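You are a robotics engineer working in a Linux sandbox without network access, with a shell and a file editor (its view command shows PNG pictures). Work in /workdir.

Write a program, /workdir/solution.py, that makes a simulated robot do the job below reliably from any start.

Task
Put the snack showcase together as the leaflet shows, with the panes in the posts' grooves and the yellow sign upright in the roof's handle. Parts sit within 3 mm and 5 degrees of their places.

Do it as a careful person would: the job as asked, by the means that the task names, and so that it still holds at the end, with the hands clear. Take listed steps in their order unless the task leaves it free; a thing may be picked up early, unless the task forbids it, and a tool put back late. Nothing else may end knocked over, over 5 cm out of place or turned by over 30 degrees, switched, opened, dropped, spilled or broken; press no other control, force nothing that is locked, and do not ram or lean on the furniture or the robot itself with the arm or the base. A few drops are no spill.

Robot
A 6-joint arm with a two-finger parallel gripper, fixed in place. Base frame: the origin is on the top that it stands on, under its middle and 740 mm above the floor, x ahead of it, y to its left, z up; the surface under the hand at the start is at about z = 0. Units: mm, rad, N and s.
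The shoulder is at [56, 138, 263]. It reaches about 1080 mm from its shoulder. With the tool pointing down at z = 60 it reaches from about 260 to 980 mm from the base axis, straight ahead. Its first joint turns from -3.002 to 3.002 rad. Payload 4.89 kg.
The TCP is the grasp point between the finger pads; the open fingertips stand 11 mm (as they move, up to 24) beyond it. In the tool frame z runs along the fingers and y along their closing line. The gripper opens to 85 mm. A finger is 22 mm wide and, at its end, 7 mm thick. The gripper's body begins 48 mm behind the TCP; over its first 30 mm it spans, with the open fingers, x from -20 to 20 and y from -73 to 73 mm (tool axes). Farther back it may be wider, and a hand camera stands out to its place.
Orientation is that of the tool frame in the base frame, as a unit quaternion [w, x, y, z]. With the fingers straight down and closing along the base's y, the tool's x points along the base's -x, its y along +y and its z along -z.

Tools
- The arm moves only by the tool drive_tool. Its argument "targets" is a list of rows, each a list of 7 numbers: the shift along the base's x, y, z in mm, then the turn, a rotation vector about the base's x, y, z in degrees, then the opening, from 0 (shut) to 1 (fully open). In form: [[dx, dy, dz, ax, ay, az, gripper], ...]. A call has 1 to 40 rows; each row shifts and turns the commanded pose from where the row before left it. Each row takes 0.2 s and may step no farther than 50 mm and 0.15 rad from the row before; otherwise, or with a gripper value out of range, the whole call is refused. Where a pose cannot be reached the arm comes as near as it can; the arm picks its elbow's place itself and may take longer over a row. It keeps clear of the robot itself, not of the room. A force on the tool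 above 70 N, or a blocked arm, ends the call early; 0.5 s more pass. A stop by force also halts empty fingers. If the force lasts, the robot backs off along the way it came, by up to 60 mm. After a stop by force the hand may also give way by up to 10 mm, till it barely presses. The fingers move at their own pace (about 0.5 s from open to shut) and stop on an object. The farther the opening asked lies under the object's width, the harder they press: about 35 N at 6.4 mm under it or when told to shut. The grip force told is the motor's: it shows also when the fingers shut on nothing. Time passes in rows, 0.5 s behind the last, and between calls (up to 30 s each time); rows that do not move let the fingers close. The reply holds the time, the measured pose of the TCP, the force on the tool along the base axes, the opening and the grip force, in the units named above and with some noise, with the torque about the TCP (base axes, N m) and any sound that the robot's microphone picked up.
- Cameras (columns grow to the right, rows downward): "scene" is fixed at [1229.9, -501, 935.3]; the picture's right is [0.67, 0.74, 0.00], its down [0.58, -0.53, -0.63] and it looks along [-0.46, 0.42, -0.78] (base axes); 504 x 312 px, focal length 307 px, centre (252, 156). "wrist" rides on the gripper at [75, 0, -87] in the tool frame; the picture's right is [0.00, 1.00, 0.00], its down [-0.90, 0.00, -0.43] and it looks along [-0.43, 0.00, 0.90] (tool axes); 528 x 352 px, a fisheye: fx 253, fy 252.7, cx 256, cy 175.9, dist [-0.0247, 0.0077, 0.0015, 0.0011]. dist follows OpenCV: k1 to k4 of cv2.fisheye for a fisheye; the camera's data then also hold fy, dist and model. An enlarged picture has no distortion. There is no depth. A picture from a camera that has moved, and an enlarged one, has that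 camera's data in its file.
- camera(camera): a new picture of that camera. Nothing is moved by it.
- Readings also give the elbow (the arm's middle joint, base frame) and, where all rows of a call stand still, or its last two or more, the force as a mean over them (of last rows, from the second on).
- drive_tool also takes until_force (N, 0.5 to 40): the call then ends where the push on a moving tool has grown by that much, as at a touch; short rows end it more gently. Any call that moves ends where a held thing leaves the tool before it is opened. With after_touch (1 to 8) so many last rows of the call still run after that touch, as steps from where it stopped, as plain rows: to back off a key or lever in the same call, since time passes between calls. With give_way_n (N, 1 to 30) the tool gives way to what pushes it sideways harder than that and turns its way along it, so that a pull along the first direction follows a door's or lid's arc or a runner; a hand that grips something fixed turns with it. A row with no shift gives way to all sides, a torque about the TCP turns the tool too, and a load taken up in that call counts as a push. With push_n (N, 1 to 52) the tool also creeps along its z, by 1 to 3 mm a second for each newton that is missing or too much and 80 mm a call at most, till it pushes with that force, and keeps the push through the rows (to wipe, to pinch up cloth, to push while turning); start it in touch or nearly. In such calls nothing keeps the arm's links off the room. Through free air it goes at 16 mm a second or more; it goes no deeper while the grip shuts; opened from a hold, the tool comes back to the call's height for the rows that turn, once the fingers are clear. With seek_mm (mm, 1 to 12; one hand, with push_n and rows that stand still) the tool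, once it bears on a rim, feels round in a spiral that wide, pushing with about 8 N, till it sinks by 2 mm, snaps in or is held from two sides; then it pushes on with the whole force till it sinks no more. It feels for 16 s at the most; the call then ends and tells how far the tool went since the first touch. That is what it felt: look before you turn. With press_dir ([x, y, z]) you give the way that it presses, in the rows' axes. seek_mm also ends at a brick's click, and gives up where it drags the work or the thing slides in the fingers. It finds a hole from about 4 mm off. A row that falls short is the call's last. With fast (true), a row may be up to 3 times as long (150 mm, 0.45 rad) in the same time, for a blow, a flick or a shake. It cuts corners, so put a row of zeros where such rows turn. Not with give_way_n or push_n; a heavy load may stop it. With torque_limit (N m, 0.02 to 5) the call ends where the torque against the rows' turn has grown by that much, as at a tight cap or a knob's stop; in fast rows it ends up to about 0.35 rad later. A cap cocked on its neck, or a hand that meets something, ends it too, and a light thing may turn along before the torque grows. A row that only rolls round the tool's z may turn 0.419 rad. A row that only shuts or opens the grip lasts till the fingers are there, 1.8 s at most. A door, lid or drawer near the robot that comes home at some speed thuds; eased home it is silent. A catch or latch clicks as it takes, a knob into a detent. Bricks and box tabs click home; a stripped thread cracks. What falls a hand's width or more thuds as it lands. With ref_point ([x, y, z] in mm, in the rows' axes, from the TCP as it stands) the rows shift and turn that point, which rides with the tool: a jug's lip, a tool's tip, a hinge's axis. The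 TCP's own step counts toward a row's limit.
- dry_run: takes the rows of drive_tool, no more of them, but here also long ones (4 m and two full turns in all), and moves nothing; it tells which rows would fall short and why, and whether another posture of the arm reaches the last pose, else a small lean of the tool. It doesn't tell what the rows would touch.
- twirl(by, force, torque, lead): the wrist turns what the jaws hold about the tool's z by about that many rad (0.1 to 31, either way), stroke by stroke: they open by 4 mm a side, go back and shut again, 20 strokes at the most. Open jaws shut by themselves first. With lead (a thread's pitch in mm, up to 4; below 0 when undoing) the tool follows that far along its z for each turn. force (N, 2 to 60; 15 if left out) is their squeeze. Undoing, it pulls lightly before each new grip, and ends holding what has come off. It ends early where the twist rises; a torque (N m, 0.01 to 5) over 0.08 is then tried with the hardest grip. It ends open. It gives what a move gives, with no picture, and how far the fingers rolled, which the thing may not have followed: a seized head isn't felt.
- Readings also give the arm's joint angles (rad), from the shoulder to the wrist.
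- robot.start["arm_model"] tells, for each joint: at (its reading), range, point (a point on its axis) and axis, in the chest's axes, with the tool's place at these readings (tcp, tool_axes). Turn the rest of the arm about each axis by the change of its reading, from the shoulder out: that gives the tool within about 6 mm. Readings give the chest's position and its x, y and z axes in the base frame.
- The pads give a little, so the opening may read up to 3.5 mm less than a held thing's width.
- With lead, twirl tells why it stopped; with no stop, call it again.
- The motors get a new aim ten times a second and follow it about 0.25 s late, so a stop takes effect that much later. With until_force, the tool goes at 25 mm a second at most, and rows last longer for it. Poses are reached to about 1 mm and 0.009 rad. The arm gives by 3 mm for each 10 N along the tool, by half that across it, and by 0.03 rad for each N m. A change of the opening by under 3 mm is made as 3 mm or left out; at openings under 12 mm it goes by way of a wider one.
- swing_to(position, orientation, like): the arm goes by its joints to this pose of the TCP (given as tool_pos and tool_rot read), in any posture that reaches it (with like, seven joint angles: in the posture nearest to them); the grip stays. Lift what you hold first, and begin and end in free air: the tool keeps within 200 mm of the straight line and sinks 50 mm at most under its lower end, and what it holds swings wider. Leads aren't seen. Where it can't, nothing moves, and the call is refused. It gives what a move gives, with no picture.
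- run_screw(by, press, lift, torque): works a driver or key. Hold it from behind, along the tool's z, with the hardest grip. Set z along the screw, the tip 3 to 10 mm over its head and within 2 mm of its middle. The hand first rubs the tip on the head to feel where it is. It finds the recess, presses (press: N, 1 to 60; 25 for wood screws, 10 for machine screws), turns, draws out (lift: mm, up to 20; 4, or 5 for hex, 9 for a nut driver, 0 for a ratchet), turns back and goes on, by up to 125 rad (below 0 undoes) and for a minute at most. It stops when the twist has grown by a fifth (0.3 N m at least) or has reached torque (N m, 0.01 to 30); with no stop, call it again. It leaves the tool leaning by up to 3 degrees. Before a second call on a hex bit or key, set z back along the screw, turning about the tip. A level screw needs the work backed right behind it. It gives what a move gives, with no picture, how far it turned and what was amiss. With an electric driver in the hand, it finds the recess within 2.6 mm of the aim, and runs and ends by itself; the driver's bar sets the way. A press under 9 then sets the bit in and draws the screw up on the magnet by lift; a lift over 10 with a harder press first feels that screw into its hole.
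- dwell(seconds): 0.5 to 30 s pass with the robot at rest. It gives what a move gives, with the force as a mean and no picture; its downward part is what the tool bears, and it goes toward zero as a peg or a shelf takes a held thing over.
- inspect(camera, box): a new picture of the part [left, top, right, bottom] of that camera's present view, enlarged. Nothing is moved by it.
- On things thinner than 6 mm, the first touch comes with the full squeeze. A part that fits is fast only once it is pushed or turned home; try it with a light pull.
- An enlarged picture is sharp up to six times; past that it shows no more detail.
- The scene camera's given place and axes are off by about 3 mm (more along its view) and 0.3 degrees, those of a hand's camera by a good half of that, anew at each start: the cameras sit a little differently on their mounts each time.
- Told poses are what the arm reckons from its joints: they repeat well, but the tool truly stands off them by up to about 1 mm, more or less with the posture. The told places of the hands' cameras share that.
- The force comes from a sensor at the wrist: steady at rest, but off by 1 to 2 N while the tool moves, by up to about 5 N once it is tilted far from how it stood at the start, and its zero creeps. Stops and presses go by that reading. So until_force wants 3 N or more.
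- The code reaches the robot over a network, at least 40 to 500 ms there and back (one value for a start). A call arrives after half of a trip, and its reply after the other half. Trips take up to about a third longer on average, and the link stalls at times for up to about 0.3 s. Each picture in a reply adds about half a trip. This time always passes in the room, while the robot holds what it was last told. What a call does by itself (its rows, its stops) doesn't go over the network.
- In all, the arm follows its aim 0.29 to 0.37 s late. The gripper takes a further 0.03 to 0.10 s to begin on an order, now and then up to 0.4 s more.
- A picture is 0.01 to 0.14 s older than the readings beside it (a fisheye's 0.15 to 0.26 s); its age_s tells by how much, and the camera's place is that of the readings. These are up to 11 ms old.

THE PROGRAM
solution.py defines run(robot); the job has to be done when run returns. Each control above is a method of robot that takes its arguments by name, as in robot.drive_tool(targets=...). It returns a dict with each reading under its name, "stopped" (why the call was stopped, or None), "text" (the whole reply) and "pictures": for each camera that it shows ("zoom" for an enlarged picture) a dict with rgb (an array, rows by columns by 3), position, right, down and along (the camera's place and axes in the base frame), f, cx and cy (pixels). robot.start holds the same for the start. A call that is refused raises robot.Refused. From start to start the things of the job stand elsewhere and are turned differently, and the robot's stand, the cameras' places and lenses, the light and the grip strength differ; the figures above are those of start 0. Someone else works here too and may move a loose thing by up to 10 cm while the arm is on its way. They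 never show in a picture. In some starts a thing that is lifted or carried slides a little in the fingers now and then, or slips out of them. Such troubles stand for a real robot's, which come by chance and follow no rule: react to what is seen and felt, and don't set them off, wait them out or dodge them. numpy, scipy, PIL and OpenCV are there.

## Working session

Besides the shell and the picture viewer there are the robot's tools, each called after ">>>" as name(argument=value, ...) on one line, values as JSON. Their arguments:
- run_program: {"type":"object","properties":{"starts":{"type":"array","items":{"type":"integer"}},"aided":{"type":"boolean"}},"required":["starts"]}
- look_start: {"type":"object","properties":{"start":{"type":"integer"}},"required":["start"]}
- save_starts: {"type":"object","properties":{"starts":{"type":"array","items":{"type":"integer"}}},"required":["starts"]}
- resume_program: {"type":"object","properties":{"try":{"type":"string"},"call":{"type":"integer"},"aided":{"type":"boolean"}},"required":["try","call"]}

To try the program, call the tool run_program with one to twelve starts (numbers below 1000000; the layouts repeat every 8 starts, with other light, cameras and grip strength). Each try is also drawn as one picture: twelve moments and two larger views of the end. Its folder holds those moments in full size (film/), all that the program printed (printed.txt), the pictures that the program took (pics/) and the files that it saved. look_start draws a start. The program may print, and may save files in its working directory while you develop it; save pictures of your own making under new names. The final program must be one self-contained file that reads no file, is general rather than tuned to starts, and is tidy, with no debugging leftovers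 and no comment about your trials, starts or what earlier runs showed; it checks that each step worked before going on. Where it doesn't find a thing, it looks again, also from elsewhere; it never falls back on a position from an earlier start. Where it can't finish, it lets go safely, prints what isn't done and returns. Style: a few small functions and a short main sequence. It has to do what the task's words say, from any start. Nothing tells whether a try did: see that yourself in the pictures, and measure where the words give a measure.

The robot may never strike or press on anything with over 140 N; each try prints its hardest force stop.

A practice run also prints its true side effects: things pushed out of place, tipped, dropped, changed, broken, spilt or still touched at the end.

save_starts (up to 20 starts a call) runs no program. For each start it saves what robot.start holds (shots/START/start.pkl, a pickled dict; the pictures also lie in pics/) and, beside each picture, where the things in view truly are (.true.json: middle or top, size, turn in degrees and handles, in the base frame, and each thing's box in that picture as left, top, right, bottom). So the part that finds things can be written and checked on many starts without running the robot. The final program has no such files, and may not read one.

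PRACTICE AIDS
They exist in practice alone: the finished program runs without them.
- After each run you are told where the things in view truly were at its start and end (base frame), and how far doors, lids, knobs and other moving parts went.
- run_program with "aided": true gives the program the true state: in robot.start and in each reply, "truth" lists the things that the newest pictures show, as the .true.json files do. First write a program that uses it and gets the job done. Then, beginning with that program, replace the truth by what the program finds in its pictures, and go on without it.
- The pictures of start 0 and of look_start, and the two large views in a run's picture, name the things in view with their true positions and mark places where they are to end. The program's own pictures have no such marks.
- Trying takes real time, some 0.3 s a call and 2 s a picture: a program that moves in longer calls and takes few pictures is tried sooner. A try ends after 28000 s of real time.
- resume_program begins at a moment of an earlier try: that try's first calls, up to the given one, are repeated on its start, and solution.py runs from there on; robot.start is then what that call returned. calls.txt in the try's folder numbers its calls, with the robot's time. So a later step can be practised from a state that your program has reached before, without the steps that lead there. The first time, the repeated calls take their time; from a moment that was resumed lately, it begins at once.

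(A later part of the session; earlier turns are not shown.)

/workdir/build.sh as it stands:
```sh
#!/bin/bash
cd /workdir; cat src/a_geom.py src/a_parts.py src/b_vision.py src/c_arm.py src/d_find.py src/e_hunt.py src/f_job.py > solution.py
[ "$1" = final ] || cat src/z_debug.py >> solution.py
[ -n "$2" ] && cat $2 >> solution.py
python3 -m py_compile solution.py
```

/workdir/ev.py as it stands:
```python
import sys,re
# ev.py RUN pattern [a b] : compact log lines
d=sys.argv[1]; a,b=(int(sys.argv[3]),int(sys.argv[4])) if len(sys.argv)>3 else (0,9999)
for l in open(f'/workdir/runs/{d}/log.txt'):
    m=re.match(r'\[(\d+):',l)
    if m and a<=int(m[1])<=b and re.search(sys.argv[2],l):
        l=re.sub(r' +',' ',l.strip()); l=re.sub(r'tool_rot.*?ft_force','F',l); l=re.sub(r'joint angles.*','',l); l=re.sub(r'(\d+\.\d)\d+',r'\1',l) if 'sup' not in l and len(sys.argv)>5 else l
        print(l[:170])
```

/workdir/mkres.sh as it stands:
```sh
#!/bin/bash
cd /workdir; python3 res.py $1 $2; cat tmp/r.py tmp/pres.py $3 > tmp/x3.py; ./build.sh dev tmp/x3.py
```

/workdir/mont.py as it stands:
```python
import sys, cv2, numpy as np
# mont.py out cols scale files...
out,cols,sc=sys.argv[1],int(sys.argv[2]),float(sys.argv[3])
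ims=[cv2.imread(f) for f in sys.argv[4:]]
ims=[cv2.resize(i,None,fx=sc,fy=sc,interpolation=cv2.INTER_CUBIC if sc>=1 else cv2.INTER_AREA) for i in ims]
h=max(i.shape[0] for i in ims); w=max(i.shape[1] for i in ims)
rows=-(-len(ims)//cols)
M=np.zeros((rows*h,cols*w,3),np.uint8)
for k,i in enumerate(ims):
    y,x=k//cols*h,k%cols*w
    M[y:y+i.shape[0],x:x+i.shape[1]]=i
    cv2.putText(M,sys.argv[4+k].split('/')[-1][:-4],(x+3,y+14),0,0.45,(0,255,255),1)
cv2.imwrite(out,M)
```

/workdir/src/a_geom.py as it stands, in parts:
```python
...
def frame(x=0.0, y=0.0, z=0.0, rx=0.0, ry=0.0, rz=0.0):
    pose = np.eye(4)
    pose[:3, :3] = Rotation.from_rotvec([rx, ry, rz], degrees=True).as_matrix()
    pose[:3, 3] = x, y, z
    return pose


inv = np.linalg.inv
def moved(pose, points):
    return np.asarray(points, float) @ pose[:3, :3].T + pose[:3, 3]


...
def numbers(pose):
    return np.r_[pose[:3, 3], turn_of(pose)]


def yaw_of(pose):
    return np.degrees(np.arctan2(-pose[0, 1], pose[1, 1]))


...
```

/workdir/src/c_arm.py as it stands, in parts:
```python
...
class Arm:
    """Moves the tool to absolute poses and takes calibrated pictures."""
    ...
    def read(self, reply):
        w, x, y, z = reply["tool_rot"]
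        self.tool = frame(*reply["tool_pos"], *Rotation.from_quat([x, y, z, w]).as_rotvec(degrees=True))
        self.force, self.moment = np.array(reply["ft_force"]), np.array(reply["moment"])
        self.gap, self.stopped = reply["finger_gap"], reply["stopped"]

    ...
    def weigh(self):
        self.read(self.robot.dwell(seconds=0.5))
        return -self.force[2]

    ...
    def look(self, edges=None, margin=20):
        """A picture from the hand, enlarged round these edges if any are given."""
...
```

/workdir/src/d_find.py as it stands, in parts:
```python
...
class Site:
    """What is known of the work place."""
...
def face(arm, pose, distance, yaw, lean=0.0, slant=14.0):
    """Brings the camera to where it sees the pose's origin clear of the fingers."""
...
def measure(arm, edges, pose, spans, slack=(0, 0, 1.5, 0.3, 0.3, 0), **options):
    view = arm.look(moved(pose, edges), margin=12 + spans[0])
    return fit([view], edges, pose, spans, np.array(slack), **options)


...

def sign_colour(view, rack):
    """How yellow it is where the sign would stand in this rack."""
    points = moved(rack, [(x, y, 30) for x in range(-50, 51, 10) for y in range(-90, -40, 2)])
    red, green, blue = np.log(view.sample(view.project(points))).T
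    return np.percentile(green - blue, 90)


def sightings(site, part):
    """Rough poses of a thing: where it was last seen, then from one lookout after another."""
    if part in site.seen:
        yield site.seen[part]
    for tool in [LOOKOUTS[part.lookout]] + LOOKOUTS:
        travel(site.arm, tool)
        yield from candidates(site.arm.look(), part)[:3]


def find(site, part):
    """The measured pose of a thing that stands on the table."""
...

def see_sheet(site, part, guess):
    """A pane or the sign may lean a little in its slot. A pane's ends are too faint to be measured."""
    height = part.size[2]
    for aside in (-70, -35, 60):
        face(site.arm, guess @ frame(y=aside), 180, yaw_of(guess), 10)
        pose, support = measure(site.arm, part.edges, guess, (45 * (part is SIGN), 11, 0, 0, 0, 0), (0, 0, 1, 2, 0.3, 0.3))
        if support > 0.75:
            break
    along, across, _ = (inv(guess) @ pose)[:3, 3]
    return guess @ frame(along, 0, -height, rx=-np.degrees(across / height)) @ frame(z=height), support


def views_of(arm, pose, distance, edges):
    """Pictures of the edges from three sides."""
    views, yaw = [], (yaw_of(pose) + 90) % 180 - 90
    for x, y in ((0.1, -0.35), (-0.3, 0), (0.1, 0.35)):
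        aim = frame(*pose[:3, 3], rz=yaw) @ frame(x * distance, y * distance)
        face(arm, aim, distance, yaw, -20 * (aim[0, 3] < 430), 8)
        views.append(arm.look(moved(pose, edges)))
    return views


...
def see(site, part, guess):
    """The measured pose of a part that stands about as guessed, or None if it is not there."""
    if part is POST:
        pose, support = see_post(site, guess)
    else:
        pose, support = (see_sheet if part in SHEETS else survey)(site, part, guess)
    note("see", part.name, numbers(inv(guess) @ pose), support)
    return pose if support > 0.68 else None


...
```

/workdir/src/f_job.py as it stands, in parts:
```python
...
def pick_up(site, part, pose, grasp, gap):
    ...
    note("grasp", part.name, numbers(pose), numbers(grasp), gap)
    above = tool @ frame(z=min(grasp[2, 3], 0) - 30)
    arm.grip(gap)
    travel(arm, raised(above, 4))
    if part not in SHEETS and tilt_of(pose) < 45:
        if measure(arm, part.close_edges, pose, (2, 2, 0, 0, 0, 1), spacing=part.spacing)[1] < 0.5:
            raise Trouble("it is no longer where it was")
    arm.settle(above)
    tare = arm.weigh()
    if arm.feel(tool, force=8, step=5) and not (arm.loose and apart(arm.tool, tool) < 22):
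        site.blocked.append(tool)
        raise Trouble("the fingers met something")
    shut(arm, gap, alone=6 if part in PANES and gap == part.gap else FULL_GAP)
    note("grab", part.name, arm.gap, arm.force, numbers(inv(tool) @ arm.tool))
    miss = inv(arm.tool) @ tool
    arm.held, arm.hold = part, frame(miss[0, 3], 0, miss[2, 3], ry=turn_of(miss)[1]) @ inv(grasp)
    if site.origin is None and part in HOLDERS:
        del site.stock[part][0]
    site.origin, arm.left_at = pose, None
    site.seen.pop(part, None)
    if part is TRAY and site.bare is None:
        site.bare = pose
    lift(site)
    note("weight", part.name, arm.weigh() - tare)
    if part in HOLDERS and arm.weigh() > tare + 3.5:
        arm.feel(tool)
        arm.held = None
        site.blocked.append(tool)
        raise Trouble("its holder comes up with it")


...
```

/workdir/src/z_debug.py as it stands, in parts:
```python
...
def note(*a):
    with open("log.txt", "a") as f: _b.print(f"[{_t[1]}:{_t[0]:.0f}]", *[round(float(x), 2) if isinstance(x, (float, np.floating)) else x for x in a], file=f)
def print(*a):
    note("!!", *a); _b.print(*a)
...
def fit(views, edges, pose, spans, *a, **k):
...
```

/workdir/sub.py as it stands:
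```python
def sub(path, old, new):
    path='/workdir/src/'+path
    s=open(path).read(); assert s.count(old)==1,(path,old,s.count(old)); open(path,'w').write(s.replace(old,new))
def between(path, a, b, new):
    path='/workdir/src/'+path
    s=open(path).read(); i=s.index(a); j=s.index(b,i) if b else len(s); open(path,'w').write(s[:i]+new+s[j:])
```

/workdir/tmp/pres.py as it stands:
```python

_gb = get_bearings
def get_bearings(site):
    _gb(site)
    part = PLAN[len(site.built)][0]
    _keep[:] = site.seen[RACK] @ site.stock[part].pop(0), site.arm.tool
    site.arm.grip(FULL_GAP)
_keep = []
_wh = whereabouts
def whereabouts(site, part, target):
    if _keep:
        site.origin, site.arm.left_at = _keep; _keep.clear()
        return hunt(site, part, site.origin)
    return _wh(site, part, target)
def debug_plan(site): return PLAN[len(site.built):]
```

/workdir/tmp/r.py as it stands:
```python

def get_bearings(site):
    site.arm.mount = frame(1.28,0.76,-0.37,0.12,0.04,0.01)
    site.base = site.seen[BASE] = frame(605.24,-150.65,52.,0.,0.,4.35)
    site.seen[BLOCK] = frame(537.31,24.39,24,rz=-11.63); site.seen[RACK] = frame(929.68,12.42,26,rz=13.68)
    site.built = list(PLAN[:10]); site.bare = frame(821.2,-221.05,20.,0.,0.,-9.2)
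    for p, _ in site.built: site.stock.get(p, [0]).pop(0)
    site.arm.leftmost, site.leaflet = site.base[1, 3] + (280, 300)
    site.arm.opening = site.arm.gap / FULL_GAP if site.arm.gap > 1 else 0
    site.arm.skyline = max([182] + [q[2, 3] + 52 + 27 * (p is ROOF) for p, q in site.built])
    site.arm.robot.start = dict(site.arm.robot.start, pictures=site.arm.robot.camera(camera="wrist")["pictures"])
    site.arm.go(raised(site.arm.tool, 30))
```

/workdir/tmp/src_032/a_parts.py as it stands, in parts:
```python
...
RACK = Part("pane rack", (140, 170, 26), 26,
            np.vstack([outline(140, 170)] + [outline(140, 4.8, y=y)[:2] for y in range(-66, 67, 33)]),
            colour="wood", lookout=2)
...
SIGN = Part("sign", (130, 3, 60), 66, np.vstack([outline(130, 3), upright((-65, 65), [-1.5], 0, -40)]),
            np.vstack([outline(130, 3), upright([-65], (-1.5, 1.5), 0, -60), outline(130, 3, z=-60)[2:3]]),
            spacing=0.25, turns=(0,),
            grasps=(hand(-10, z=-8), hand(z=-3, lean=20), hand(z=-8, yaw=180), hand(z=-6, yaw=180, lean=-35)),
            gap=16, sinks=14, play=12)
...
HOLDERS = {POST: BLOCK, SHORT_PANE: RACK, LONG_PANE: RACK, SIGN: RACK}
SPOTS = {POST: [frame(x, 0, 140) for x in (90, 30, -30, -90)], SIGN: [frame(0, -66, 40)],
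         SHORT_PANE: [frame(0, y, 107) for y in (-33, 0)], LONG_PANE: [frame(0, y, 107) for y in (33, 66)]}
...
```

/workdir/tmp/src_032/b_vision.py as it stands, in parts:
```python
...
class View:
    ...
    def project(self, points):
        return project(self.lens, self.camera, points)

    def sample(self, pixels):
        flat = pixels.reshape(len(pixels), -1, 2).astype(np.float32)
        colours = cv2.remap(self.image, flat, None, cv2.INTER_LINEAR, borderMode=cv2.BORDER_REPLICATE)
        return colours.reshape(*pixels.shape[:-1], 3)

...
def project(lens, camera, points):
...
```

>>> resume_program(try="031_start77", call=374, aided=true)

```text
start 77: the program ran to its end; ended at 1097 s after 198 calls; force stops 0; side effects: none; picture: runs/045_start77/film.png
truly, at the start (base frame, mm): showcase base middle [605.0, -151.0, 29.0], turned 4.0 degrees; water pan middle [283.0, -17.0, 14.0], turned 0.0 degrees; snack tray middle [822.0, -222.0, 10.0], turned -9.0 degrees; snack tray middle [926.0, -222.0, 10.0], turned 1.0 degrees; snack tray middle [1054.0, -192.0, 10.0], turned -1.0 degrees; corner post middle [450.0, 43.0, 84.0], turned -12.0 degrees; corner post middle [508.0, 30.0, 84.0], turned -12.0 degrees; corner post middle [567.0, 18.0, 84.0], turned -12.0 degrees; corner post middle [626.0, 6.0, 84.0], turned -12.0 degrees; short pane middle [937.0, -17.0, 70.0], turned 14.0 degrees; short pane middle [929.0, 15.0, 70.0], turned 14.0 degrees; long pane middle [921.0, 47.0, 70.0], turned 14.0 degrees; long pane middle [914.0, 79.0, 70.0], turned 14.0 degrees; showcase roof middle [243.0, -205.0, 20.0], turned 4.0 degrees; snack sign middle [945.0, -51.0, 36.0], turned 14.0 degrees; leaflet middle [326.0, 229.0, 133.0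], turned 8.0 degrees
truly, at the end (base frame, mm): showcase base middle [605.0, -151.0, 29.0], turned 4.0 degrees; snack tray middle [606.0, -151.0, 62.0], turned 4.0 degrees; snack tray middle [528.0, -157.0, 62.0], turned 4.0 degrees; snack tray middle [685.0, -145.0, 62.0], turned 4.0 degrees; corner post middle [470.0, -81.0, 102.0], turned 5.0 degrees; corner post middle [482.0, -240.0, 102.0], turned 5.0 degrees; corner post middle [741.0, -221.0, 102.0], turned 4.0 degrees; short pane middle [476.0, -161.0, 116.0], turned 95.0 degrees; long pane middle [612.0, -230.0, 116.0], turned 4.0 degrees; showcase roof middle [605.0, -151.0, 192.0], turned 4.0 degrees; snack sign middle [606.0, -151.0, 228.0], turned 4.0 degrees; post block middle [538.0, 24.0, 12.0], turned -12.0 degrees
the showcase is together
```

```bash
cd /workdir && python3 ev.py 045_start77 'fallen|grasp|grab|double|square|regrip|!!|reply|lower|touch|see|press|drawn|weight' | head -32; ./mkres.sh 029_start69 10
```

```text
[0:673] reply: t: 673.4 | tool_pos: [920.9, 47.9, 298.7] | F: [-1.1, -2.2, 0.8] | moment: [0.33, -0.12, 0.05] | finger_gap: 0.0 | gripper_force: 21.5 | 
[22:702] fallen [1032.57 38.46 20.96 -90.23 -2.01 15.96] -0.86
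[26:732] press [ 43.89 0.04 28.3 -119.48 119.51 -15.56] [-0.2 -1.6 2.9]
[27:738] drawn [ -65.42 0. 27.5 -119.32 119.49 -15.75] [ 1.5 -1.2 4.6]
[41:758] see long pane [ 0. 12.38 -0.61 -5.6 -0. 0. ] 0.36
[60:783] fallen [928.16 12.83 31.54 92.39 11.61 10.59] -0.63
[60:783] grasp long pane [ 942.49 -44.2 41.27 -8.75 67.81 -152.67] [115. 0. -5. 0. 180. 0.] 32.2
[67:820] grab long pane 20.7 [-2.1 -5.1 5.7] [ 0.3 -0.67 -1.65 0.89 -0.05 -0.06]
[69:823] weight long pane -3.0
[74:849] square [ 0.53 0.04 -4.86 0.26 0.03 -0.03] [-1. -1.1 0.5] [ 0.24 -0.22 -0.01] [ 871.2 -221.05 127. 0. 0. 45. ]
[77:860] regrip [ 0.77 0.47 -0.1 -0.03 0.1 -0.31] [-1.6 -2. 0.8] 3.9
[85:882] side touch 9.17 [-3.8 -2.1 -1.8]
[87:894] lower long pane True [ 7.18 -0.29 -0.1 0.45 -0.21 0.11] [-0.6 -2.6 1.1] [ 0.36 -0.31 0.04]
[93:902] see long pane [-0. 0.57 -0. -0.26 -0. -0. ] 1.0
[98:909] see long pane [-0. -0.2 -0. 0.09 0. 0. ] 1.0
[98:909] grasp long pane [913.92 76.79 133. 0.09 0.01 13.64] [ 0. 0. -15. 0. 165. 0.] 16
[105:923] grab long pane 3.9 [-1.6 -2.3 0.9] [ 0.38 0.37 0.11 -0.02 -0.17 0.31]
[107:926] weight long pane 1.7
[119:956] lower long pane True [ 0.48 0.23 0. -0.07 0.12 -0.31] [-2.9 -1.3 3.6] [0.22 0.09 0.03]
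[125:964] see long pane [ 0. 0.34 -0. -0.16 -0. 0. ] 0.95
[135:978] grasp roof [ 243.2 -204.39 13. 0. 0. 4.41] [ 4. 0. 29. -0. -160. -0.] 46
[143:996] grab roof 22.1 [-1.7 0.4 -0.8] [-0.35 -0.24 0.09 -0.06 0.05 -0.14]
[146:1007] weight roof 2.3
[157:1027] lower roof True [ 0.18 -0.35 -0.21 0.14 0.14 -0.23] [-0.8 0.8 -4.2] [-0.22 0.07 -0.02]
[169:1043] see roof [-0.18 -0.27 -0.05 -0.36 0.02 -0.27] 0.83
[175:1053] see sign [-10.8 1.18 -0.01 -1.12 -0. -0. ] 1.0
[175:1053] grasp sign [933.88 -52.52 65.99 -1.12 -0.13 13.51] [-10. 0. -8. 0. 180. 0.] 16
[182:1071] grab sign 2.8 [-1.3 -0.9 -0.4] [ 0.11 -0.48 -0.4 0.17 -0.19 -0.04]
[184:1074] weight sign 0.9
[190:1086] lower sign True [ 0.3 -0.39 0.42 0.05 0.23 0.03] [-2.1 -1.1 0.6] [ 0.17 -0.28 -0.05]
[196:1094] see sign [-0.62 -0.42 -0. 0.4 0. 0. ] 1.0
[196:1094] !! the showcase is together
```

>>> resume_program(try="029_start69", call=363, aided=true)

```text
start 69: the program ran to its end; ended at 1634 s after 587 calls; force stops 0; side effects: none; picture: runs/046_start69/film.png
truly, at the start (base frame, mm): showcase base middle [605.0, -151.0, 29.0], turned 4.0 degrees; water pan middle [283.0, -17.0, 14.0], turned 0.0 degrees; snack tray middle [822.0, -222.0, 10.0], turned -9.0 degrees; snack tray middle [926.0, -222.0, 10.0], turned 1.0 degrees; snack tray middle [1054.0, -192.0, 10.0], turned -1.0 degrees; corner post middle [450.0, 43.0, 84.0], turned -12.0 degrees; corner post middle [508.0, 30.0, 84.0], turned -12.0 degrees; corner post middle [567.0, 18.0, 84.0], turned -12.0 degrees; corner post middle [626.0, 6.0, 84.0], turned -12.0 degrees; short pane middle [937.0, -17.0, 70.0], turned 14.0 degrees; short pane middle [929.0, 15.0, 70.0], turned 14.0 degrees; long pane middle [921.0,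 47.0, 70.0], turned 14.0 degrees; long pane middle [914.0, 79.0, 70.0], turned 14.0 degrees; showcase roof middle [243.0, -205.0, 20.0], turned 4.0 degrees; snack sign middle [945.0, -51.0, 36.0], turned 14.0 degrees; post block middle [538.0, 24.0, 12.0], turned -12.0 degrees
truly, at the end (base frame, mm): showcase base middle [605.0, -151.0, 29.0], turned 4.0 degrees; snack tray middle [606.0, -150.0, 62.0], turned 4.0 degrees; snack tray middle [527.0, -156.0, 62.0], turned 4.0 degrees; snack tray middle [685.0, -144.0, 62.0], turned 4.0 degrees; corner post middle [729.0, -61.0, 102.0], turned 4.0 degrees; corner post middle [481.0, -240.0, 102.0], turned 4.0 degrees; corner post middle [741.0, -221.0, 102.0], turned 5.0 degrees; short pane middle [735.0, -141.0, 116.0], turned 94.0 degrees; long pane middle [599.0, -71.0, 116.0], turned 4.0 degrees; long pane middle [612.0, -230.0, 116.0], turned 4.0 degrees; showcase roof middle [605.0, -149.0, 192.0], turned 5.0 degrees; snack sign middle [652.0, -143.0, 226.0], turned 5.0 degrees; post block middle [538.0, 25.0, 12.0], turned -12.0 degrees
long pane: it does not go home
roof: it slipped out of the fingers
sign: the fingers met something
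sign: the fingers met something
sign: the fingers did not get hold of it
sign: the fingers did not get hold of it
sign: the fingers did not get hold of it
sign: the fingers did not get hold of it
sign: the fingers did not get hold of it
sign: the fingers did not get hold of it
sign: the fingers did not get hold of it
sign: the fingers did not get hold of it
sign: the fingers did not get hold of it
sign: the fingers did not get hold of it
sign: the fingers did not get hold of it
sign: the fingers did not get hold of it
the sign does not go in; not done: sign
```

```bash
cd /workdir && python3 ev.py 046_start69 'fallen|grasp|grab|double|square|regrip|!!|reply|lower|touch|see|press|drawn|weight|hold' | head -48
```

```text
[0:625] reply: t: 625.4 | tool_pos: [906.4, 45.2, 310.0] | F: [0.5, 0.3, -0.1] | moment: [-0.04, 0.04, 0.0] | finger_gap: 0.0 | gripper_force: 27.5 | 
[22:649] fallen [867.09 -83.99 48.71 86.73 -17.37 17.45] -0.88
[22:649] grasp long pane [ 861.92 -141.74 62.51 42.38 -21.07 8.78] [ 57.5 0. -5. 0. 180. 0. ] 32.2
[30:678] grab long pane 18.1 [ 3.1 -1.8 -0.6] [-1.24 0.28 -0.92 -0.62 -0.18 -0.15]
[32:681] weight long pane 0.8
[36:700] square [ -0.09 -0.2 -17.58 0.03 -0.18 0.08] [ 0.5 0.6 -1.1] [-0.04 -0.03 0. ] [ 872.2 -219.42 127. 0. 0. 45. ]
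[39:708] regrip [ 0.63 0.62 -0.4 0.1 -0.09 -0.03] [ 0.3 0.2 -0.2] 4.1
[49:732] side touch -2.06 [-1.8 -0.2 -1.5]
[51:741] lower long pane True [-3.05 1.47 30.9 -0.27 -0.86 0.17] [ 2.6 0.6 -2.6] [-0.09 -0.3 0. ]
[51:741] !! long pane: it does not go home
[57:762] square [-0.77 0.02 0.62 0.24 -0.17 0.08] [ 0.5 -0.2 8.3] [0.04 0.42 0.03] [ 922.2 -219.42 127. 0. 0. 0. ]
[60:766] regrip [-0.72 -0.1 -5.1 0.07 0.3 0.36] [-0.1 -0.2 0.6] 4.1
[66:784] side touch 1.18 [-1.4 -0.4 -0.7]
[68:795] lower long pane True [-0.95 0.32 -4.8 -0.23 -0.18 0.06] [0.3 0.3 0.1] [-0.06 0.31 -0.01]
[74:803] see long pane [-0. 0.13 -0. -0.06 -0. 0. ] 0.98
[79:810] see long pane [-0. 4.17 -0.07 -1.88 0. -0. ] 1.0
[79:810] grasp long pane [913.25 83.37 132.93 -1.87 -0.23 13.74] [ 0. 0. -15. 0. 165. 0.] 16
[86:826] grab long pane 4.1 [ 1. -0.6 0.4] [ 0.19 -0.04 -0.01 -0.13 -0.19 0.22]
[88:828] weight long pane 2.3
[99:857] lower long pane True [ 0.51 -0.03 0.24 -0.22 -0.11 -0.06] [0.7 0.1 0.4] [ 0.01 -0.25 0.03]
[105:865] see long pane [ 0. 0.24 -0. -0.11 0. 0. ] 0.98
[115:877] grasp roof [ 244.37 -203.38 13. 0. 0. 4.36] [ 4. 0. 29. -0. -160. -0.] 46
[127:900] grab roof 21.9 [0. 0.5 0.5] [ 0.01 0.49 0.32 0.28 0.18 -0.02]
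[128:905] reply: t: 904.9 | tool_pos: [268.1, -190.3, 66.3] | F: [-0.2, 0.6, 2.2] | moment: [-0.18, 0.01, 0.02] | finger_gap: 0.0 | gripper_force: 27.1 | 
[128:905] !! roof: it slipped out of the fingers
[146:925] see roof [-0.24 5.06 -8.69 3.81 5.91 0.23] 0.41
[164:952] grasp roof [ 263.1 -187.34 13. 0. 0. -23.23] [ 4. 0. 29. -0. -160. -0.] 46
[173:975] grab roof 21.9 [-0.6 0.4 0.3] [-0.04 -0.03 -0.33 -0.25 0.05 0.06]
[176:984] weight roof 5.3
[179:990] hold roof [ 0.47 0.05 0.12 0.02 0.19 -0.03] 0.93
[184:999] lower roof True [-0.08 -0.32 0.07 0.06 0.19 0.02] [ 0. 0.7 -1.5] [ 0.08 -0.04 0.06]
[196:1014] see roof [ 0.33 0.68 0.14 -0.09 -0.16 -0.03] 0.8
[202:1022] see sign [ -5.33 -10.56 -0.94 10.14 -0. 0. ] 0.76
[202:1022] grasp sign [942.55 -59.19 65.06 10.09 1.22 13.75] [-10. 0. -8. 0. 180. 0.] 16
[209:1038] !! sign: the fingers met something
[220:1050] see sign [ -5.33 -10.67 -0.96 10.24 0. -0. ] 0.76
[220:1050] grasp sign [942.82 -59.18 65.04 10.19 1.23 13.76] [-10. 0. -8. 0. 180. 0.] 16
[228:1068] !! sign: the fingers met something
[242:1083] see sign [-5.57 -5.89 -0.29 5.64 0. 0. ] 0.78
[242:1083] grasp sign [941.39 -54.81 65.71 5.61 0.68 13.79] [ 0. 0. -3. 0. 160. 0.] 16
[249:1100] grab sign 2.7 [-0.3 0.8 -0.6] [ 0.43 0.75 0.48 0.04 -0.08 0.19]
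[251:1103] weight sign 0.8
[255:1110] hold sign [-2.31 -0.07 -0. -0.29 -1.13 -0.14] 0.55
[255:1110] hold sign [-6.86 -0.09 14.97 -0.26 -2.13 -0.11] 0.7
[255:1110] hold sign [-8.93 -0.1 32.9 -0.19 1.45 -0.06] 0.77
[257:1115] lower sign True [-0.68 0.13 -0.2 0.03 0.02 0.12] [ 0.6 -0.1 0.8] [-0.01 0.06 0.04]
[269:1128] see sign [22.1 5.57 -0.26 -5.32 -0. 0. ] 0.6
[275:1135] see sign [-0.53 -5.14 -0.22 4.92 -0. 0. ] 0.81
```

```bash
cd /workdir && python3 ev.py 046_start69 'fit|see' 196 275 | cut -c1-130 | head -16; cd runs/046_start69; f=$(python3 ../../ev.py 046_start69 'fit' 199 257 | grep -o 'fit[0-9]*' | sed 's/fit//' | awk '{printf "fit%03d.jpg ", $1}'); echo $f; set -- $f; python3 ../../mont.py ../../tmp/o.png 3 0.55 $1 $2 $4 $6 ${@: -3:2}
```

```text
[196:1014] fit17 n=8 [ 606.01 -148.45 185.14] 4.28 d [ 0.33 0.68 0.14 -0.09 -0.16 -0.03] sup 0.80
[196:1014] see roof [ 0.33 0.68 0.14 -0.09 -0.16 -0.03] 0.8
[199:1018] fit18 n=14 [929.48 16.43 26.09] 13.78 d [-0.14 1.3 0.09 0.14 0.07 0.04] sup 0.99
[202:1022] fit19 n=6 [942.56 -59.25 65.97] 13.64 d [ -5.33 -10.61 -0.03 -0.04 -0.01 -0.15] sup 0.76
[202:1022] see sign [ -5.33 -10.56 -0.94 10.14 -0. 0. ] 0.76
[217:1047] fit20 n=14 [929.72 16.55 26.08] 13.79 d [0.26 0.06 0.08 0.15 0.08 0.01] sup 0.99
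[220:1050] fit21 n=6 [942.84 -59.23 65.92] 13.69 d [ -5.33 -10.73 -0.08 0.06 -0.02 -0.11] sup 0.76
[220:1050] see sign [ -5.33 -10.67 -0.96 10.24 0. -0. ] 0.76
[236:1077] fit22 n=14 [929.65 16.34 25.85] 13.8 d [-0.12 -0.19 -0.15 0.15 0.07 0.01] sup 0.99
[239:1080] fit23 n=6 [942.81 -59.21 65.93] 13.66 d [ -5.25 -10.51 -0.07 0.09 0.02 -0.14] sup 0.75
[242:1083] fit24 n=6 [941.39 -54.82 65.82] 13.67 d [-5.57 -5.9 -0.18 0.29 -0.08 -0.13] sup 0.78
[242:1083] see sign [-5.57 -5.89 -0.29 5.64 0. 0. ] 0.78
[255:1110] fit25 n=7 [ 607.74 -149.32 301.22] 4.59 d [-2.31 -0.07 -0. -0.29 -1.13 -0.14] sup 0.55
[255:1110] fit26 n=7 [ 617.16 -148.62 288.75] 4.55 d [-6.86 -0.09 5.97 -0.26 -2.13 -0.11] sup 0.70
[255:1110] fit27 n=7 [ 625.29 -148.02 272.65] 4.48 d [-8.93 -0.1 16.9 -0.19 1.45 -0.06] sup 0.77
[263:1122] fit28 n=6 [ 628.55 -152.31 257.86] 4.5 d [22.52 -4.86 -0.14 -0.66 -0.09 0.19] sup 0.49
fit018.jpg fit019.jpg fit020.jpg fit021.jpg fit022.jpg fit023.jpg fit024.jpg fit025.jpg fit026.jpg fit027.jpg
```

View /workdir/tmp/o.png

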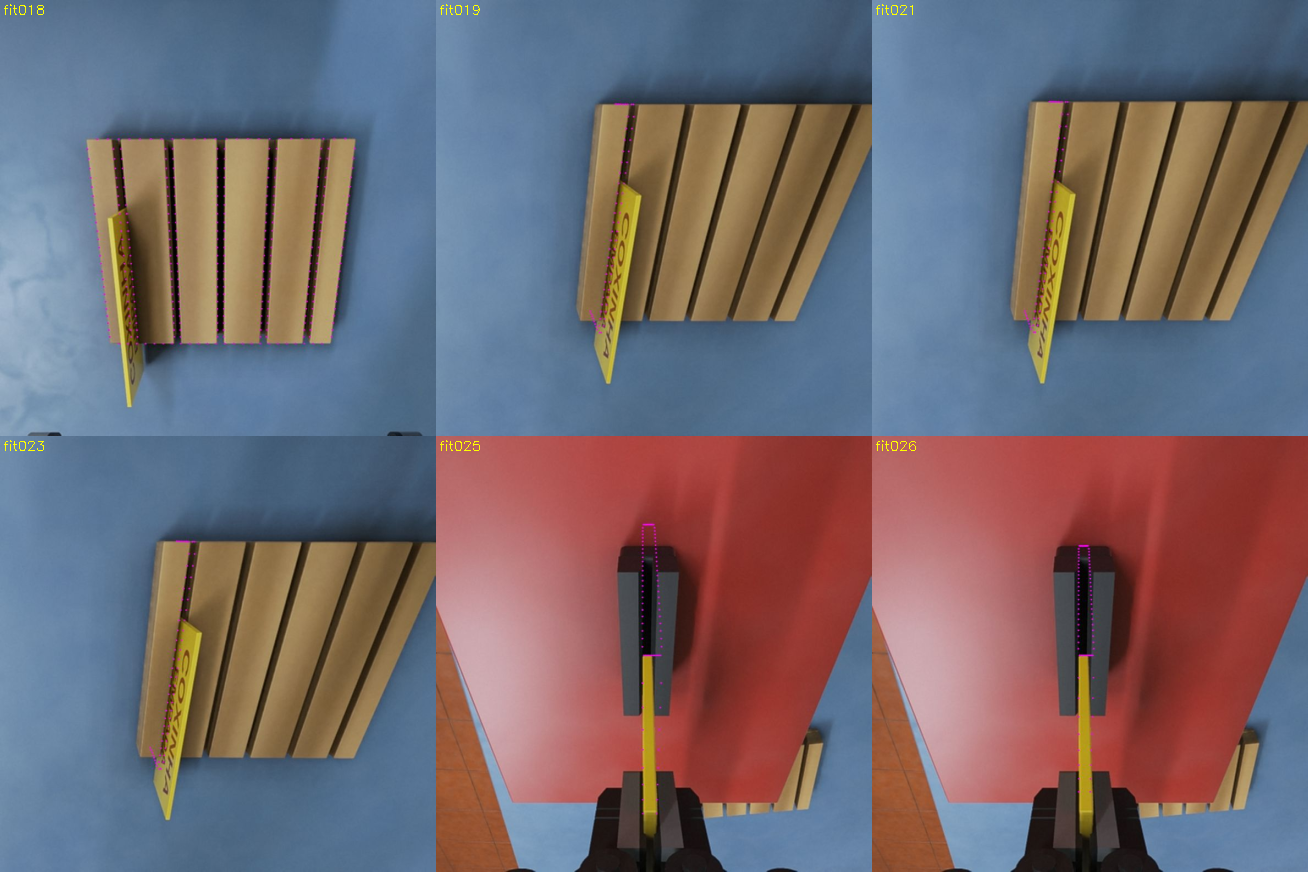

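```bash
cd /workdir && python3 - <<'E'
from sub import *
between('d_find.py','def sign_colour','def sightings','''def yellowness(view, points):
    _, green, blue = np.log(view.sample(view.project(points))).T
    return green - blue


def sign_colour(view, rack):
    """How yellow it is where the sign would stand in this rack."""
    return np.percentile(yellowness(view, moved(rack, list(product(range(-50, 51, 10), range(-90, -40, 2), [30])))), 90)


''')
between('d_find.py','def see_sheet','def views_of','''def along_yellow(arm, guess):
    """The guess at the sign's pose, shifted along its slot to where it is yellow; None if it is so nowhere."""
    view, face_points = arm.look(), list(product(range(-63, 64, 3), [0], range(-34, -5, 4)))
    poses = [guess @ frame(along) for along in range(-75, 76, 3)]
    shades = [yellowness(view, moved(pose, face_points)).mean() for pose in poses]
    note("yellow", max(shades), np.argmax(shades) * 3 - 75)
    return poses[np.argmax(shades)] if max(shades) > 0.3 else None


def see_sheet(site, part, guess):
    """A pane or the sign may lean a little in its slot. A pane's ends are too faint to be measured."""
    arm, height, pose, support = site.arm, part.size[2], guess, 0
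    for aside in (-70, -35, 60):
        face(arm, guess @ frame(y=aside), 180, yaw_of(guess), 10)
        start = along_yellow(arm, guess) if part is SIGN else guess
        if start is not None:
            pose, support = measure(arm, part.edges, start, (9 * (part is SIGN), 9, 0, 0, 0, 0), (0, 0, 1, 2, 0.3, 0.3))
        if support > 0.75:
            break
    along, across, _ = (inv(guess) @ pose)[:3, 3]
    return guess @ frame(along, 0, -height, rx=-np.degrees(across / height)) @ frame(z=height), support


''')
sub('f_job.py','''    tare = arm.weigh()
''','''    tare = arm.weigh() if arm.loose else None
''')
sub('f_job.py','''    note("weight", part.name, arm.weigh() - tare)
    if part in HOLDERS and arm.weigh() > tare + 3.5:
''','''    if arm.loose and arm.weigh() > tare + 4:
''')
sub('f_job.py','its holder comes up with it','the rack comes up with it')
E
diff <(grep -A12 "^def see_sheet" tmp/src_032/d_find.py) /dev/null | grep measure; grep -n "^\(55\|56\)[0-9] " runs/046_start69/calls.txt | head -3; ./mkres.sh 029_start69 13; cat > tmp/x4.py <<'E'
E
cat tmp/r.py > tmp/x4.py; ./build.sh dev tmp/x4.py
```

```text
<     """A pane or the sign may lean a little in its slot. A pane's ends are too faint to be measured."""
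<         pose, support = measure(site.arm, part.edges, guess, (20 * (part is SIGN), 9, 0, 0, 0, 0), (0, 0, 1, 2, 0.3, 0.3))
550:550 1003.6 s drive_tool
551:551 1005.6 s drive_tool
552:552 1007.0 s drive_tool
```

>>> resume_program(try="046_start69", call=559, aided=true)

```text
start 69: the program ran to its end; ended at 1452 s after 215 calls; force stops 0; side effects: none; picture: runs/047_start69/film.png
truly, at the start (base frame, mm): showcase base middle [605.0, -151.0, 29.0], turned 4.0 degrees; water pan middle [283.0, -17.0, 14.0], turned 0.0 degrees; snack tray middle [822.0, -222.0, 10.0], turned -9.0 degrees; snack tray middle [926.0, -222.0, 10.0], turned 1.0 degrees; snack tray middle [1054.0, -192.0, 10.0], turned -1.0 degrees; corner post middle [450.0, 43.0, 84.0], turned -12.0 degrees; corner post middle [508.0, 30.0, 84.0], turned -12.0 degrees; corner post middle [567.0, 18.0, 84.0], turned -12.0 degrees; corner post middle [626.0, 6.0, 84.0], turned -12.0 degrees; short pane middle [937.0, -17.0, 70.0], turned 14.0 degrees; short pane middle [929.0, 15.0, 70.0], turned 14.0 degrees; long pane middle [921.0, 47.0, 70.0], turned 14.0 degrees; long pane middle [914.0, 79.0, 70.0], turned 14.0 degrees; showcase roof middle [243.0, -205.0, 20.0], turned 4.0 degrees; snack sign middle [945.0, -51.0, 36.0], turned 14.0 degrees; post block middle [538.0, 24.0, 12.0], turned -12.0 degrees
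truly, at the end (base frame, mm): showcase base middle [624.0, -151.0, 29.0], turned 4.0 degrees; snack tray middle [624.0, -150.0, 62.0], turned 4.0 degrees; snack tray middle [546.0, -156.0, 62.0], turned 4.0 degrees; snack tray middle [703.0, -144.0, 62.0], turned 4.0 degrees; corner post middle [748.0, -61.0, 102.0], turned 4.0 degrees; corner post middle [500.0, -241.0, 102.0], turned 4.0 degrees; corner post middle [760.0, -221.0, 102.0], turned 4.0 degrees; short pane middle [494.0, -162.0, 116.0], turned 94.0 degrees; short pane middle [755.0, -140.0, 116.0], turned 95.0 degrees; long pane middle [619.0, -71.0, 116.0], turned 4.0 degrees; long pane middle [629.0, -231.0, 116.0], turned 4.0 degrees; showcase roof middle [636.0, -122.0, 200.0], turned -38.0 degrees; snack sign middle [643.0, -152.0, 224.0], turned -1.0 degrees; post block middle [538.0, 25.0, 12.0], turned -12.0 degrees
sign: it does not go home
sign: it does not go home
sign: it does not go home
sign: it does not go home
sign: it does not go home
sign: it does not go home
sign: it does not go home
sign: it does not go home
sign: it does not go home
sign: it does not go home
sign: it does not go home
sign: it does not go home
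sign: no sign is to be seen
sign: no sign is to be seen
the sign does not go in; not done: sign
```

```bash
cd /workdir && python3 ev.py 047_start69 'yellow|grasp|grab|!!|reply|lower|seek|see|hold' | head -22; cd runs/047_start69; python3 ../../mont.py ../../tmp/o.png 3 0.55 fit002.jpg fit003.jpg fit004.jpg
```

```text
[8:1023] yellow 0.35 3
[12:1026] yellow 0.32 0
[13:1026] see sign [-5.69 -5.58 -0.26 5.33 -0. 0. ] 0.9
[13:1026] grasp sign [941.23 -55.53 65.74 5.31 0.64 13.77] [-10. 0. -8. 0. 180. 0.] 16
[20:1044] grab sign 2.7 [-0.4 0.2 1.1] [ 0.58 -0.48 -0.07 -0.1 0.03 0.1 ]
[24:1052] hold sign [-0.04 -0.07 -0. 0.17 -0.32 -0.35] 0.17
[24:1052] hold sign [-3.14 -0.12 0.53 -0.08 -3.45 -0.14] 0.26
[24:1052] hold sign [-3.22 -0.08 30.26 -0.28 -7.39 -0.35] 0.22
[31:1064] lower sign True [ 0.05 0.12 22.39 0.12 0.19 -0.07] [0.4 0.4 1.3] [-0.06 0. 0.02]
[31:1064] !! sign: it does not go home
[36:1066] hold sign [ 0.55 0.03 -0.01 -1.08 -0.03 -0.16] 0.24
[36:1066] hold sign [-2.28 -0.09 21.75 -0.36 0.4 -0.24] 0.15
[36:1066] hold sign [-5.57 -0.15 16.53 -0.05 -6.99 -0.09] 0.28
[41:1075] lower sign True [-0.03 -0.1 22.18 -0.24 -0.25 0.05] [ 0.3 -0.1 1.3] [ 0.02 -0.01 0.02]
[43:1093] seek sign True [-0.55 0.68 22.18 -0.03 -0.83 -0.07] [ 0.6 -0.5 1.7] [-0.07 0.01 0. ]
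[43:1093] !! sign: it does not go home
[48:1096] hold sign [ 1.96 -0.15 -0. 0.11 0.36 -0.13] 0.27
[48:1096] hold sign [ 2.25 -0.16 1.22 0.17 1.88 -0.14] 0.3
[48:1096] hold sign [-10.31 -0.09 40.74 -0.07 -12.49 -0.13] 0.3
[51:1101] lower sign True [ 0.54 -0.73 22.16 0.22 -0.16 -0.07] [0.7 0.6 0.8] [-0.12 0.09 0. ]
[53:1120] seek sign True [ 0.62 0.03 21.56 -0.03 -0.72 -0.41] [0.2 0.2 1.4] [-0.16 -0.01 0. ]
[53:1120] !! sign: it does not go home
```

View /workdir/tmp/o.png

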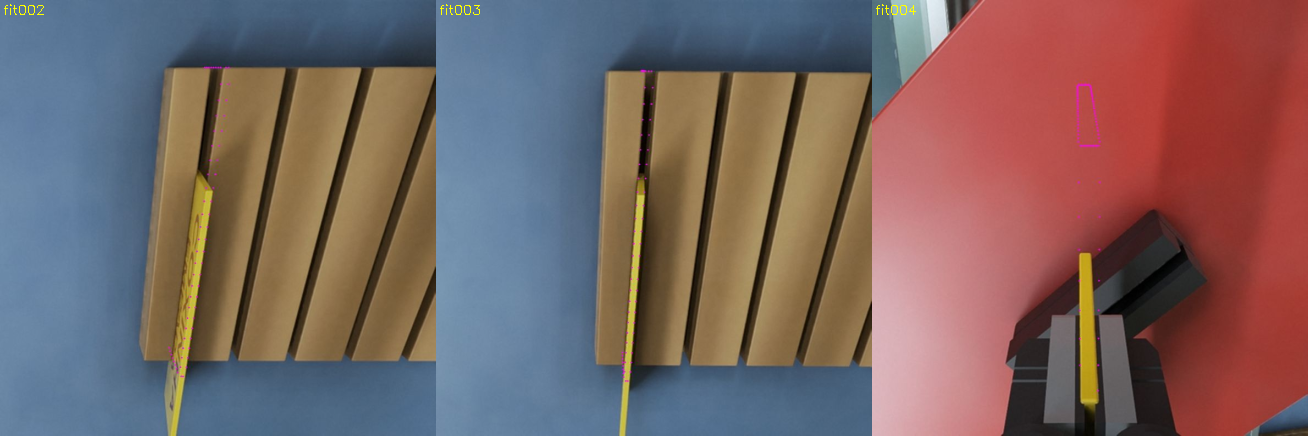

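```bash
cd /workdir && python3 - <<'E'
import re,glob,cv2,numpy as np
for d in sorted(glob.glob('runs/03[12]_start*')):
    L=open(d+'/log.txt').read()
    m=re.findall(r'fit(\d+) n=6 ',L)
    if not m: continue
    out=[]
    for k in (m[0],m[-1]):
        im=cv2.imread(f'{d}/fit{int(k):03d}.jpg')[:,:,::-1].astype(np.float32)
        im=cv2.GaussianBlur(np.sqrt(im+8),(0,0),2); y=np.log(im[...,1]/im[...,2])
        out.append(np.percentile(y,[50,85,99.5]).round(2))
    print(d[5:],*out)
E
```

```text
031_start76 [-0.02  0.21  0.3 ] [0.03 0.07 0.97]
031_start77 [0.02 0.27 0.37] [0.02 0.27 0.37]
031_start78 [0.04 0.26 0.37] [0.09 0.13 1.12]
031_start79 [0.05 0.3  0.39] [0.1  0.14 1.12]
031_start80 [-0.    0.25  0.33] [0.04 0.08 1.  ]
031_start81 [0.01 0.07 0.35] [0.07 0.1  1.05]
031_start82 [0.03 0.27 0.38] [0.1  0.13 1.11]
031_start83 [0.03 0.24 0.36] [0.08 0.11 1.09]
032_start84 [-0.02  0.21  0.31] [0.03 0.06 0.98]
032_start85 [0.03 0.29 0.38] [0.08 0.12 1.08]
032_start86 [0.02 0.21 0.37] [0.02 0.21 0.37]
032_start87 [0.02 0.27 0.36] [0.07 0.12 1.03]
032_start88 [0.03 0.28 0.37] [0.08 0.12 1.07]
032_start89 [0.02 0.25 0.36] [0.09 0.12 1.16]
032_start90 [0.04 0.29 0.4 ] [0.11 0.14 1.13]
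032_start91 [-0.01  0.23  0.32] [0.04 0.07 0.96]
032_start92 [0.01 0.26 0.35] [0.08 0.11 1.06]
032_start93 [0.03 0.28 0.36] [0.08 0.12 1.06]
032_start94 [0.04 0.27 0.38] [0.1  0.13 1.2 ]
032_start95 [0.03 0.28 0.37] [0.07 0.12 1.07]
```

```bash
cd /workdir && python3 - <<'E'
from sub import *
between('d_find.py','def along_yellow','def see_sheet','''def along_yellow(arm, guess):
    """The guess at the sign's pose, shifted along its slot to where it is yellow; None if it is not there."""
    along, across = np.meshgrid(np.arange(-140, 141, 2), np.arange(-9, 10), indexing="ij")
    yellow = yellowness(arm.look(), moved(guess, np.stack([along, across, 0 * along], -1).reshape(-1, 3))) > 0.6
    shares = np.convolve(yellow.reshape(along.shape).any(1), np.ones(65) / 65, "same")
    note("yellow", shares.max(), along[shares > shares.max() - 0.02].mean())
    return guess @ frame(along[shares > shares.max() - 0.02].mean()) if shares.max() > 0.7 else None


''')
E
cat > tmp/psign.py <<'E'

def run(robot):
    site = Site(Arm(robot)); get_bearings(site)
    for dx in (0, 30, -45):
        rack = find(site, RACK)
        pose = see(site, SIGN, rack @ SPOTS[SIGN][0] @ frame(dx))
        T = [t for t in site.arm.robot.camera(camera="wrist")["truth"] if "sign" in t["name"]] if 0 else None
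        note("SIGN", dx, None if pose is None else numbers(pose @ frame(z=-30)))
E
cat tmp/r.py tmp/psign.py > tmp/x4.py; ./build.sh dev tmp/x4.py
```

```text
(no output)
```

>>> resume_program(try="046_start69", call=559, aided=true)

```text
start 69: the program ran to its end; ended at 1054 s after 37 calls; force stops 0; side effects: none; picture: runs/048_start69/film.png
truly, at the start (base frame, mm): showcase base middle [605.0, -151.0, 29.0], turned 4.0 degrees; water pan middle [283.0, -17.0, 14.0], turned 0.0 degrees; snack tray middle [822.0, -222.0, 10.0], turned -9.0 degrees; snack tray middle [926.0, -222.0, 10.0], turned 1.0 degrees; snack tray middle [1054.0, -192.0, 10.0], turned -1.0 degrees; corner post middle [450.0, 43.0, 84.0], turned -12.0 degrees; corner post middle [508.0, 30.0, 84.0], turned -12.0 degrees; corner post middle [567.0, 18.0, 84.0], turned -12.0 degrees; corner post middle [626.0, 6.0, 84.0], turned -12.0 degrees; short pane middle [937.0, -17.0, 70.0], turned 14.0 degrees; short pane middle [929.0, 15.0, 70.0], turned 14.0 degrees; long pane middle [921.0, 47.0, 70.0], turned 14.0 degrees; long pane middle [914.0, 79.0, 70.0], turned 14.0 degrees; showcase roof middle [243.0, -205.0, 20.0], turned 4.0 degrees; snack sign middle [945.0, -51.0, 36.0], turned 14.0 degrees; post block middle [538.0, 24.0, 12.0], turned -12.0 degrees
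truly, at the end (base frame, mm): showcase base middle [624.0, -151.0, 29.0], turned 4.0 degrees; snack tray middle [624.0, -150.0, 62.0], turned 4.0 degrees; snack tray middle [546.0, -156.0, 62.0], turned 4.0 degrees; snack tray middle [703.0, -144.0, 62.0], turned 4.0 degrees; corner post middle [748.0, -61.0, 102.0], turned 4.0 degrees; corner post middle [500.0, -241.0, 102.0], turned 4.0 degrees; corner post middle [761.0, -222.0, 102.0], turned 4.0 degrees; short pane middle [754.0, -140.0, 116.0], turned 95.0 degrees; long pane middle [618.0, -71.0, 116.0], turned 4.0 degrees; long pane middle [631.0, -232.0, 116.0], turned 4.0 degrees; showcase roof middle [619.0, -143.0, 201.0], turned -43.0 degrees; snack sign middle [982.0, -44.0, 36.0], turned 14.0 degrees; pane stand middle [930.0, 14.0, 13.0], turned 14.0 degrees; post block middle [538.0, 25.0, 12.0], turned -12.0 degrees
```

```bash
cd /workdir && python3 ev.py 048_start69 'yellow|SIGN|see|n=6'
```

```text
[8:1023] yellow 0.0 0.0
[11:1026] yellow 0.0 0.0
[14:1029] yellow 0.62 7.0
[14:1029] see sign [ 0. 0. 0. 0. 0. -0.] 0
[14:1029] SIGN 0 None
[19:1035] yellow 0.0 0.0
[22:1038] yellow 0.0 0.0
[25:1041] yellow 0.62 -19.0
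[25:1041] see sign [ 0. 0. 0. 0. 0. -0.] 0
[25:1041] SIGN 30 None
[31:1048] yellow 0.0 0.0
[34:1050] yellow 0.0 0.0
[37:1053] yellow 0.6 46.0
[37:1053] see sign [0. 0. 0. 0. 0. 0.] 0
[37:1053] SIGN -45 None
```

```bash
cd /workdir && ls runs/048_start69/pics | grep png | head -8; python3 - <<'E'
import glob,cv2,numpy as np
fs=sorted(f for f in glob.glob('runs/048_start69/pics/*wrist.png'))[-3:]
o=[]
for f in fs:
    im=cv2.imread(f); x=cv2.GaussianBlur(np.sqrt(im.astype(np.float32)+8),(0,0),.6); y=np.log(x[...,1]/x[...,0])
    print(f,np.percentile(y,[50,90,99,99.9]).round(2))
    o.append(np.vstack([im[:,100:400],cv2.cvtColor(np.uint8((y*255).clip(0,255)),cv2.COLOR_GRAY2BGR)[:,100:400]]))
cv2.imwrite('tmp/o.png',np.hstack(o))
E
```

```text
619_zoom.png
620_wrist.png
624_zoom.png
627_wrist.png
630_wrist.png
633_wrist.png
635_zoom.png
638_wrist.png
runs/048_start69/pics/650_wrist.png [-0.02  0.24  0.29  0.46]
runs/048_start69/pics/653_wrist.png [-0.02  0.24  0.3   0.4 ]
runs/048_start69/pics/656_wrist.png [-0.03  0.21  0.3   0.72]
```

View /workdir/tmp/o.png

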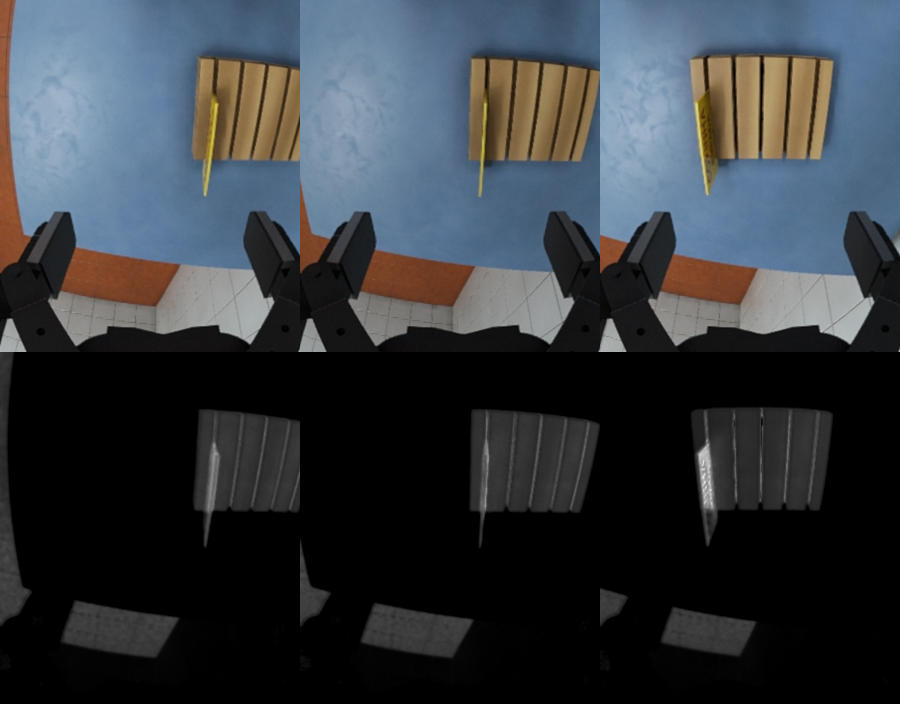

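```bash
cd /workdir && for d in runs/0{27,29,31,32}_start*; do grep -h "see sign" $d/log.txt | awk '{printf "%s ", $NF}'; echo -n "| "; done; echo; python3 - <<'E'
exec(open('dev.py').read())
import inspect
print(inspect.getsource(pic_of_call) if 0 else open('dev.py').read()[:1500])
E
```

```text
1.0 1.0 | 1.0 1.0 | 1.0 0.81 | 0.99 1.0 | | 1.0 1.0 | | 1.0 1.0 | 1.0 1.0 | | 1.0 1.0 | 0.99 1.0 | | 1.0 1.0 | 1.0 1.0 | 1.0 0.99 | 1.0 1.0 | | 1.0 1.0 | 0.96 1.0 | 1.0 1.0 | 1.0 1.0 | 1.0 0.99 | 0.97 0.99 | 1.0 0.99 | 1.0 1.0 | | 0.94 1.0 | 1.0 0.99 | 1.0 1.0 | 1.0 1.0 | 1.0 1.0 | 1.0 1.0 | 1.0 1.0 | 0.97 1.0 | 0.99 1.0 | 
import sys; sys.path.insert(0,'.')
for _f in ('a_geom','a_parts','b_vision','c_arm','d_find','e_hunt','f_job'): exec(open(f'src/{_f}.py').read())
import devtools as dv, json, time
np.set_printoptions(precision=2,suppress=True,linewidth=200)
def truth(s):
    T={}
    for k in range(s%8,16,8):
      for c in ('scene','wrist'):
        for t in json.load(open(f'shots/{k}/pics/000_{c}.true.json'))['things']:
            if t['centre'] not in [u['centre'] for u in T.get(t['name'],[])]: T.setdefault(t['name'],[]).append(t)
    return T
def V(path,mount=np.eye(4),gap=85.3):
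    return View(dv.pk(path)[0] if path.endswith('pkl') else dv.load(path),mount,gap)
def overlay(v,edges,pose,sc=2,im=None,col=(255,0,255),boxes=()):
    if im is None: im=cv2.resize(v.lens['rgb'],None,fx=sc,fy=sc,interpolation=cv2.INTER_CUBIC)
    P=moved(pose,dots(edges,3)[0]); P=P[v.shows(P,boxes)]
    for u in v.project(P): cv2.circle(im,tuple(int(round(c*16)) for c in ((u+.5)*sc-.5)),16,col,-1,cv2.LINE_AA,4)
    return im
import glob,re
def runinfo(d):
    L=open(d+'/log.txt').read()
    return frame(*map(float,re.search(r'mount \[(.*?)\]',L)[1].split()[:6])), frame(*map(float,re.search(r'base \[(.*?)\]',L)[1].split()))

def note(*a): pass
def pic_at(d,pos,zoom=True):
    """the picture(s) of run d taken nearest to this camera position"""
    fs=sorted(glob.glob(f'{d}/pics/*_{"zoom" if zoom else "wrist"}.json')); return [f[:-5]+'.png' for f in fs if np.linalg.norm(np.array(json.load(open(f))['position'])-po
```

```bash
cd /workdir && python3 - <<'E'
from sub import *
between('d_find.py','def yellowness','def sightings','''def sign_colour(view, rack):
    """How yellow it is where the sign would stand in this rack."""
    points = moved(rack, [(x, y, 30) for x in range(-50, 51, 10) for y in range(-90, -40, 2)])
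    _, green, blue = np.log(view.sample(view.project(points))).T
    return np.percentile(green - blue, 90)


''')
between('d_find.py','def along_yellow','def views_of','''def see_sheet(site, part, guess):
    """A pane or the sign may lean a little in its slot. A pane's ends are too faint to be measured."""
    height, results = part.size[2], []
    shifts, span, enough = ((0, 35, -35, 70, -70), 20, 0.92) if part is SIGN else ([0], 0, 0.75)
    for aside, shift in product((-70, -35, 60), shifts):
        face(site.arm, guess @ frame(shift, aside), 180, yaw_of(guess), 10)
        results.append(measure(site.arm, part.edges, guess @ frame(shift), (span, 9, 0, 0, 0, 0), (0, 0, 1, 2, 0.3, 0.3)))
        if results[-1][1] > enough:
            break
    pose, support = max(results, key=lambda result: result[1])
    along, across, _ = (inv(guess) @ pose)[:3, 3]
    return guess @ frame(along, 0, -height, rx=-np.degrees(across / height)) @ frame(z=height), support


''')
sub('d_find.py','    return pose if support > 0.68 else None','    return pose if support > (0.85 if part is SIGN else 0.68) else None')
E
cat tmp/r.py tmp/psign.py > tmp/x4.py; ./build.sh dev tmp/x4.py
```

```text
(no output)
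```

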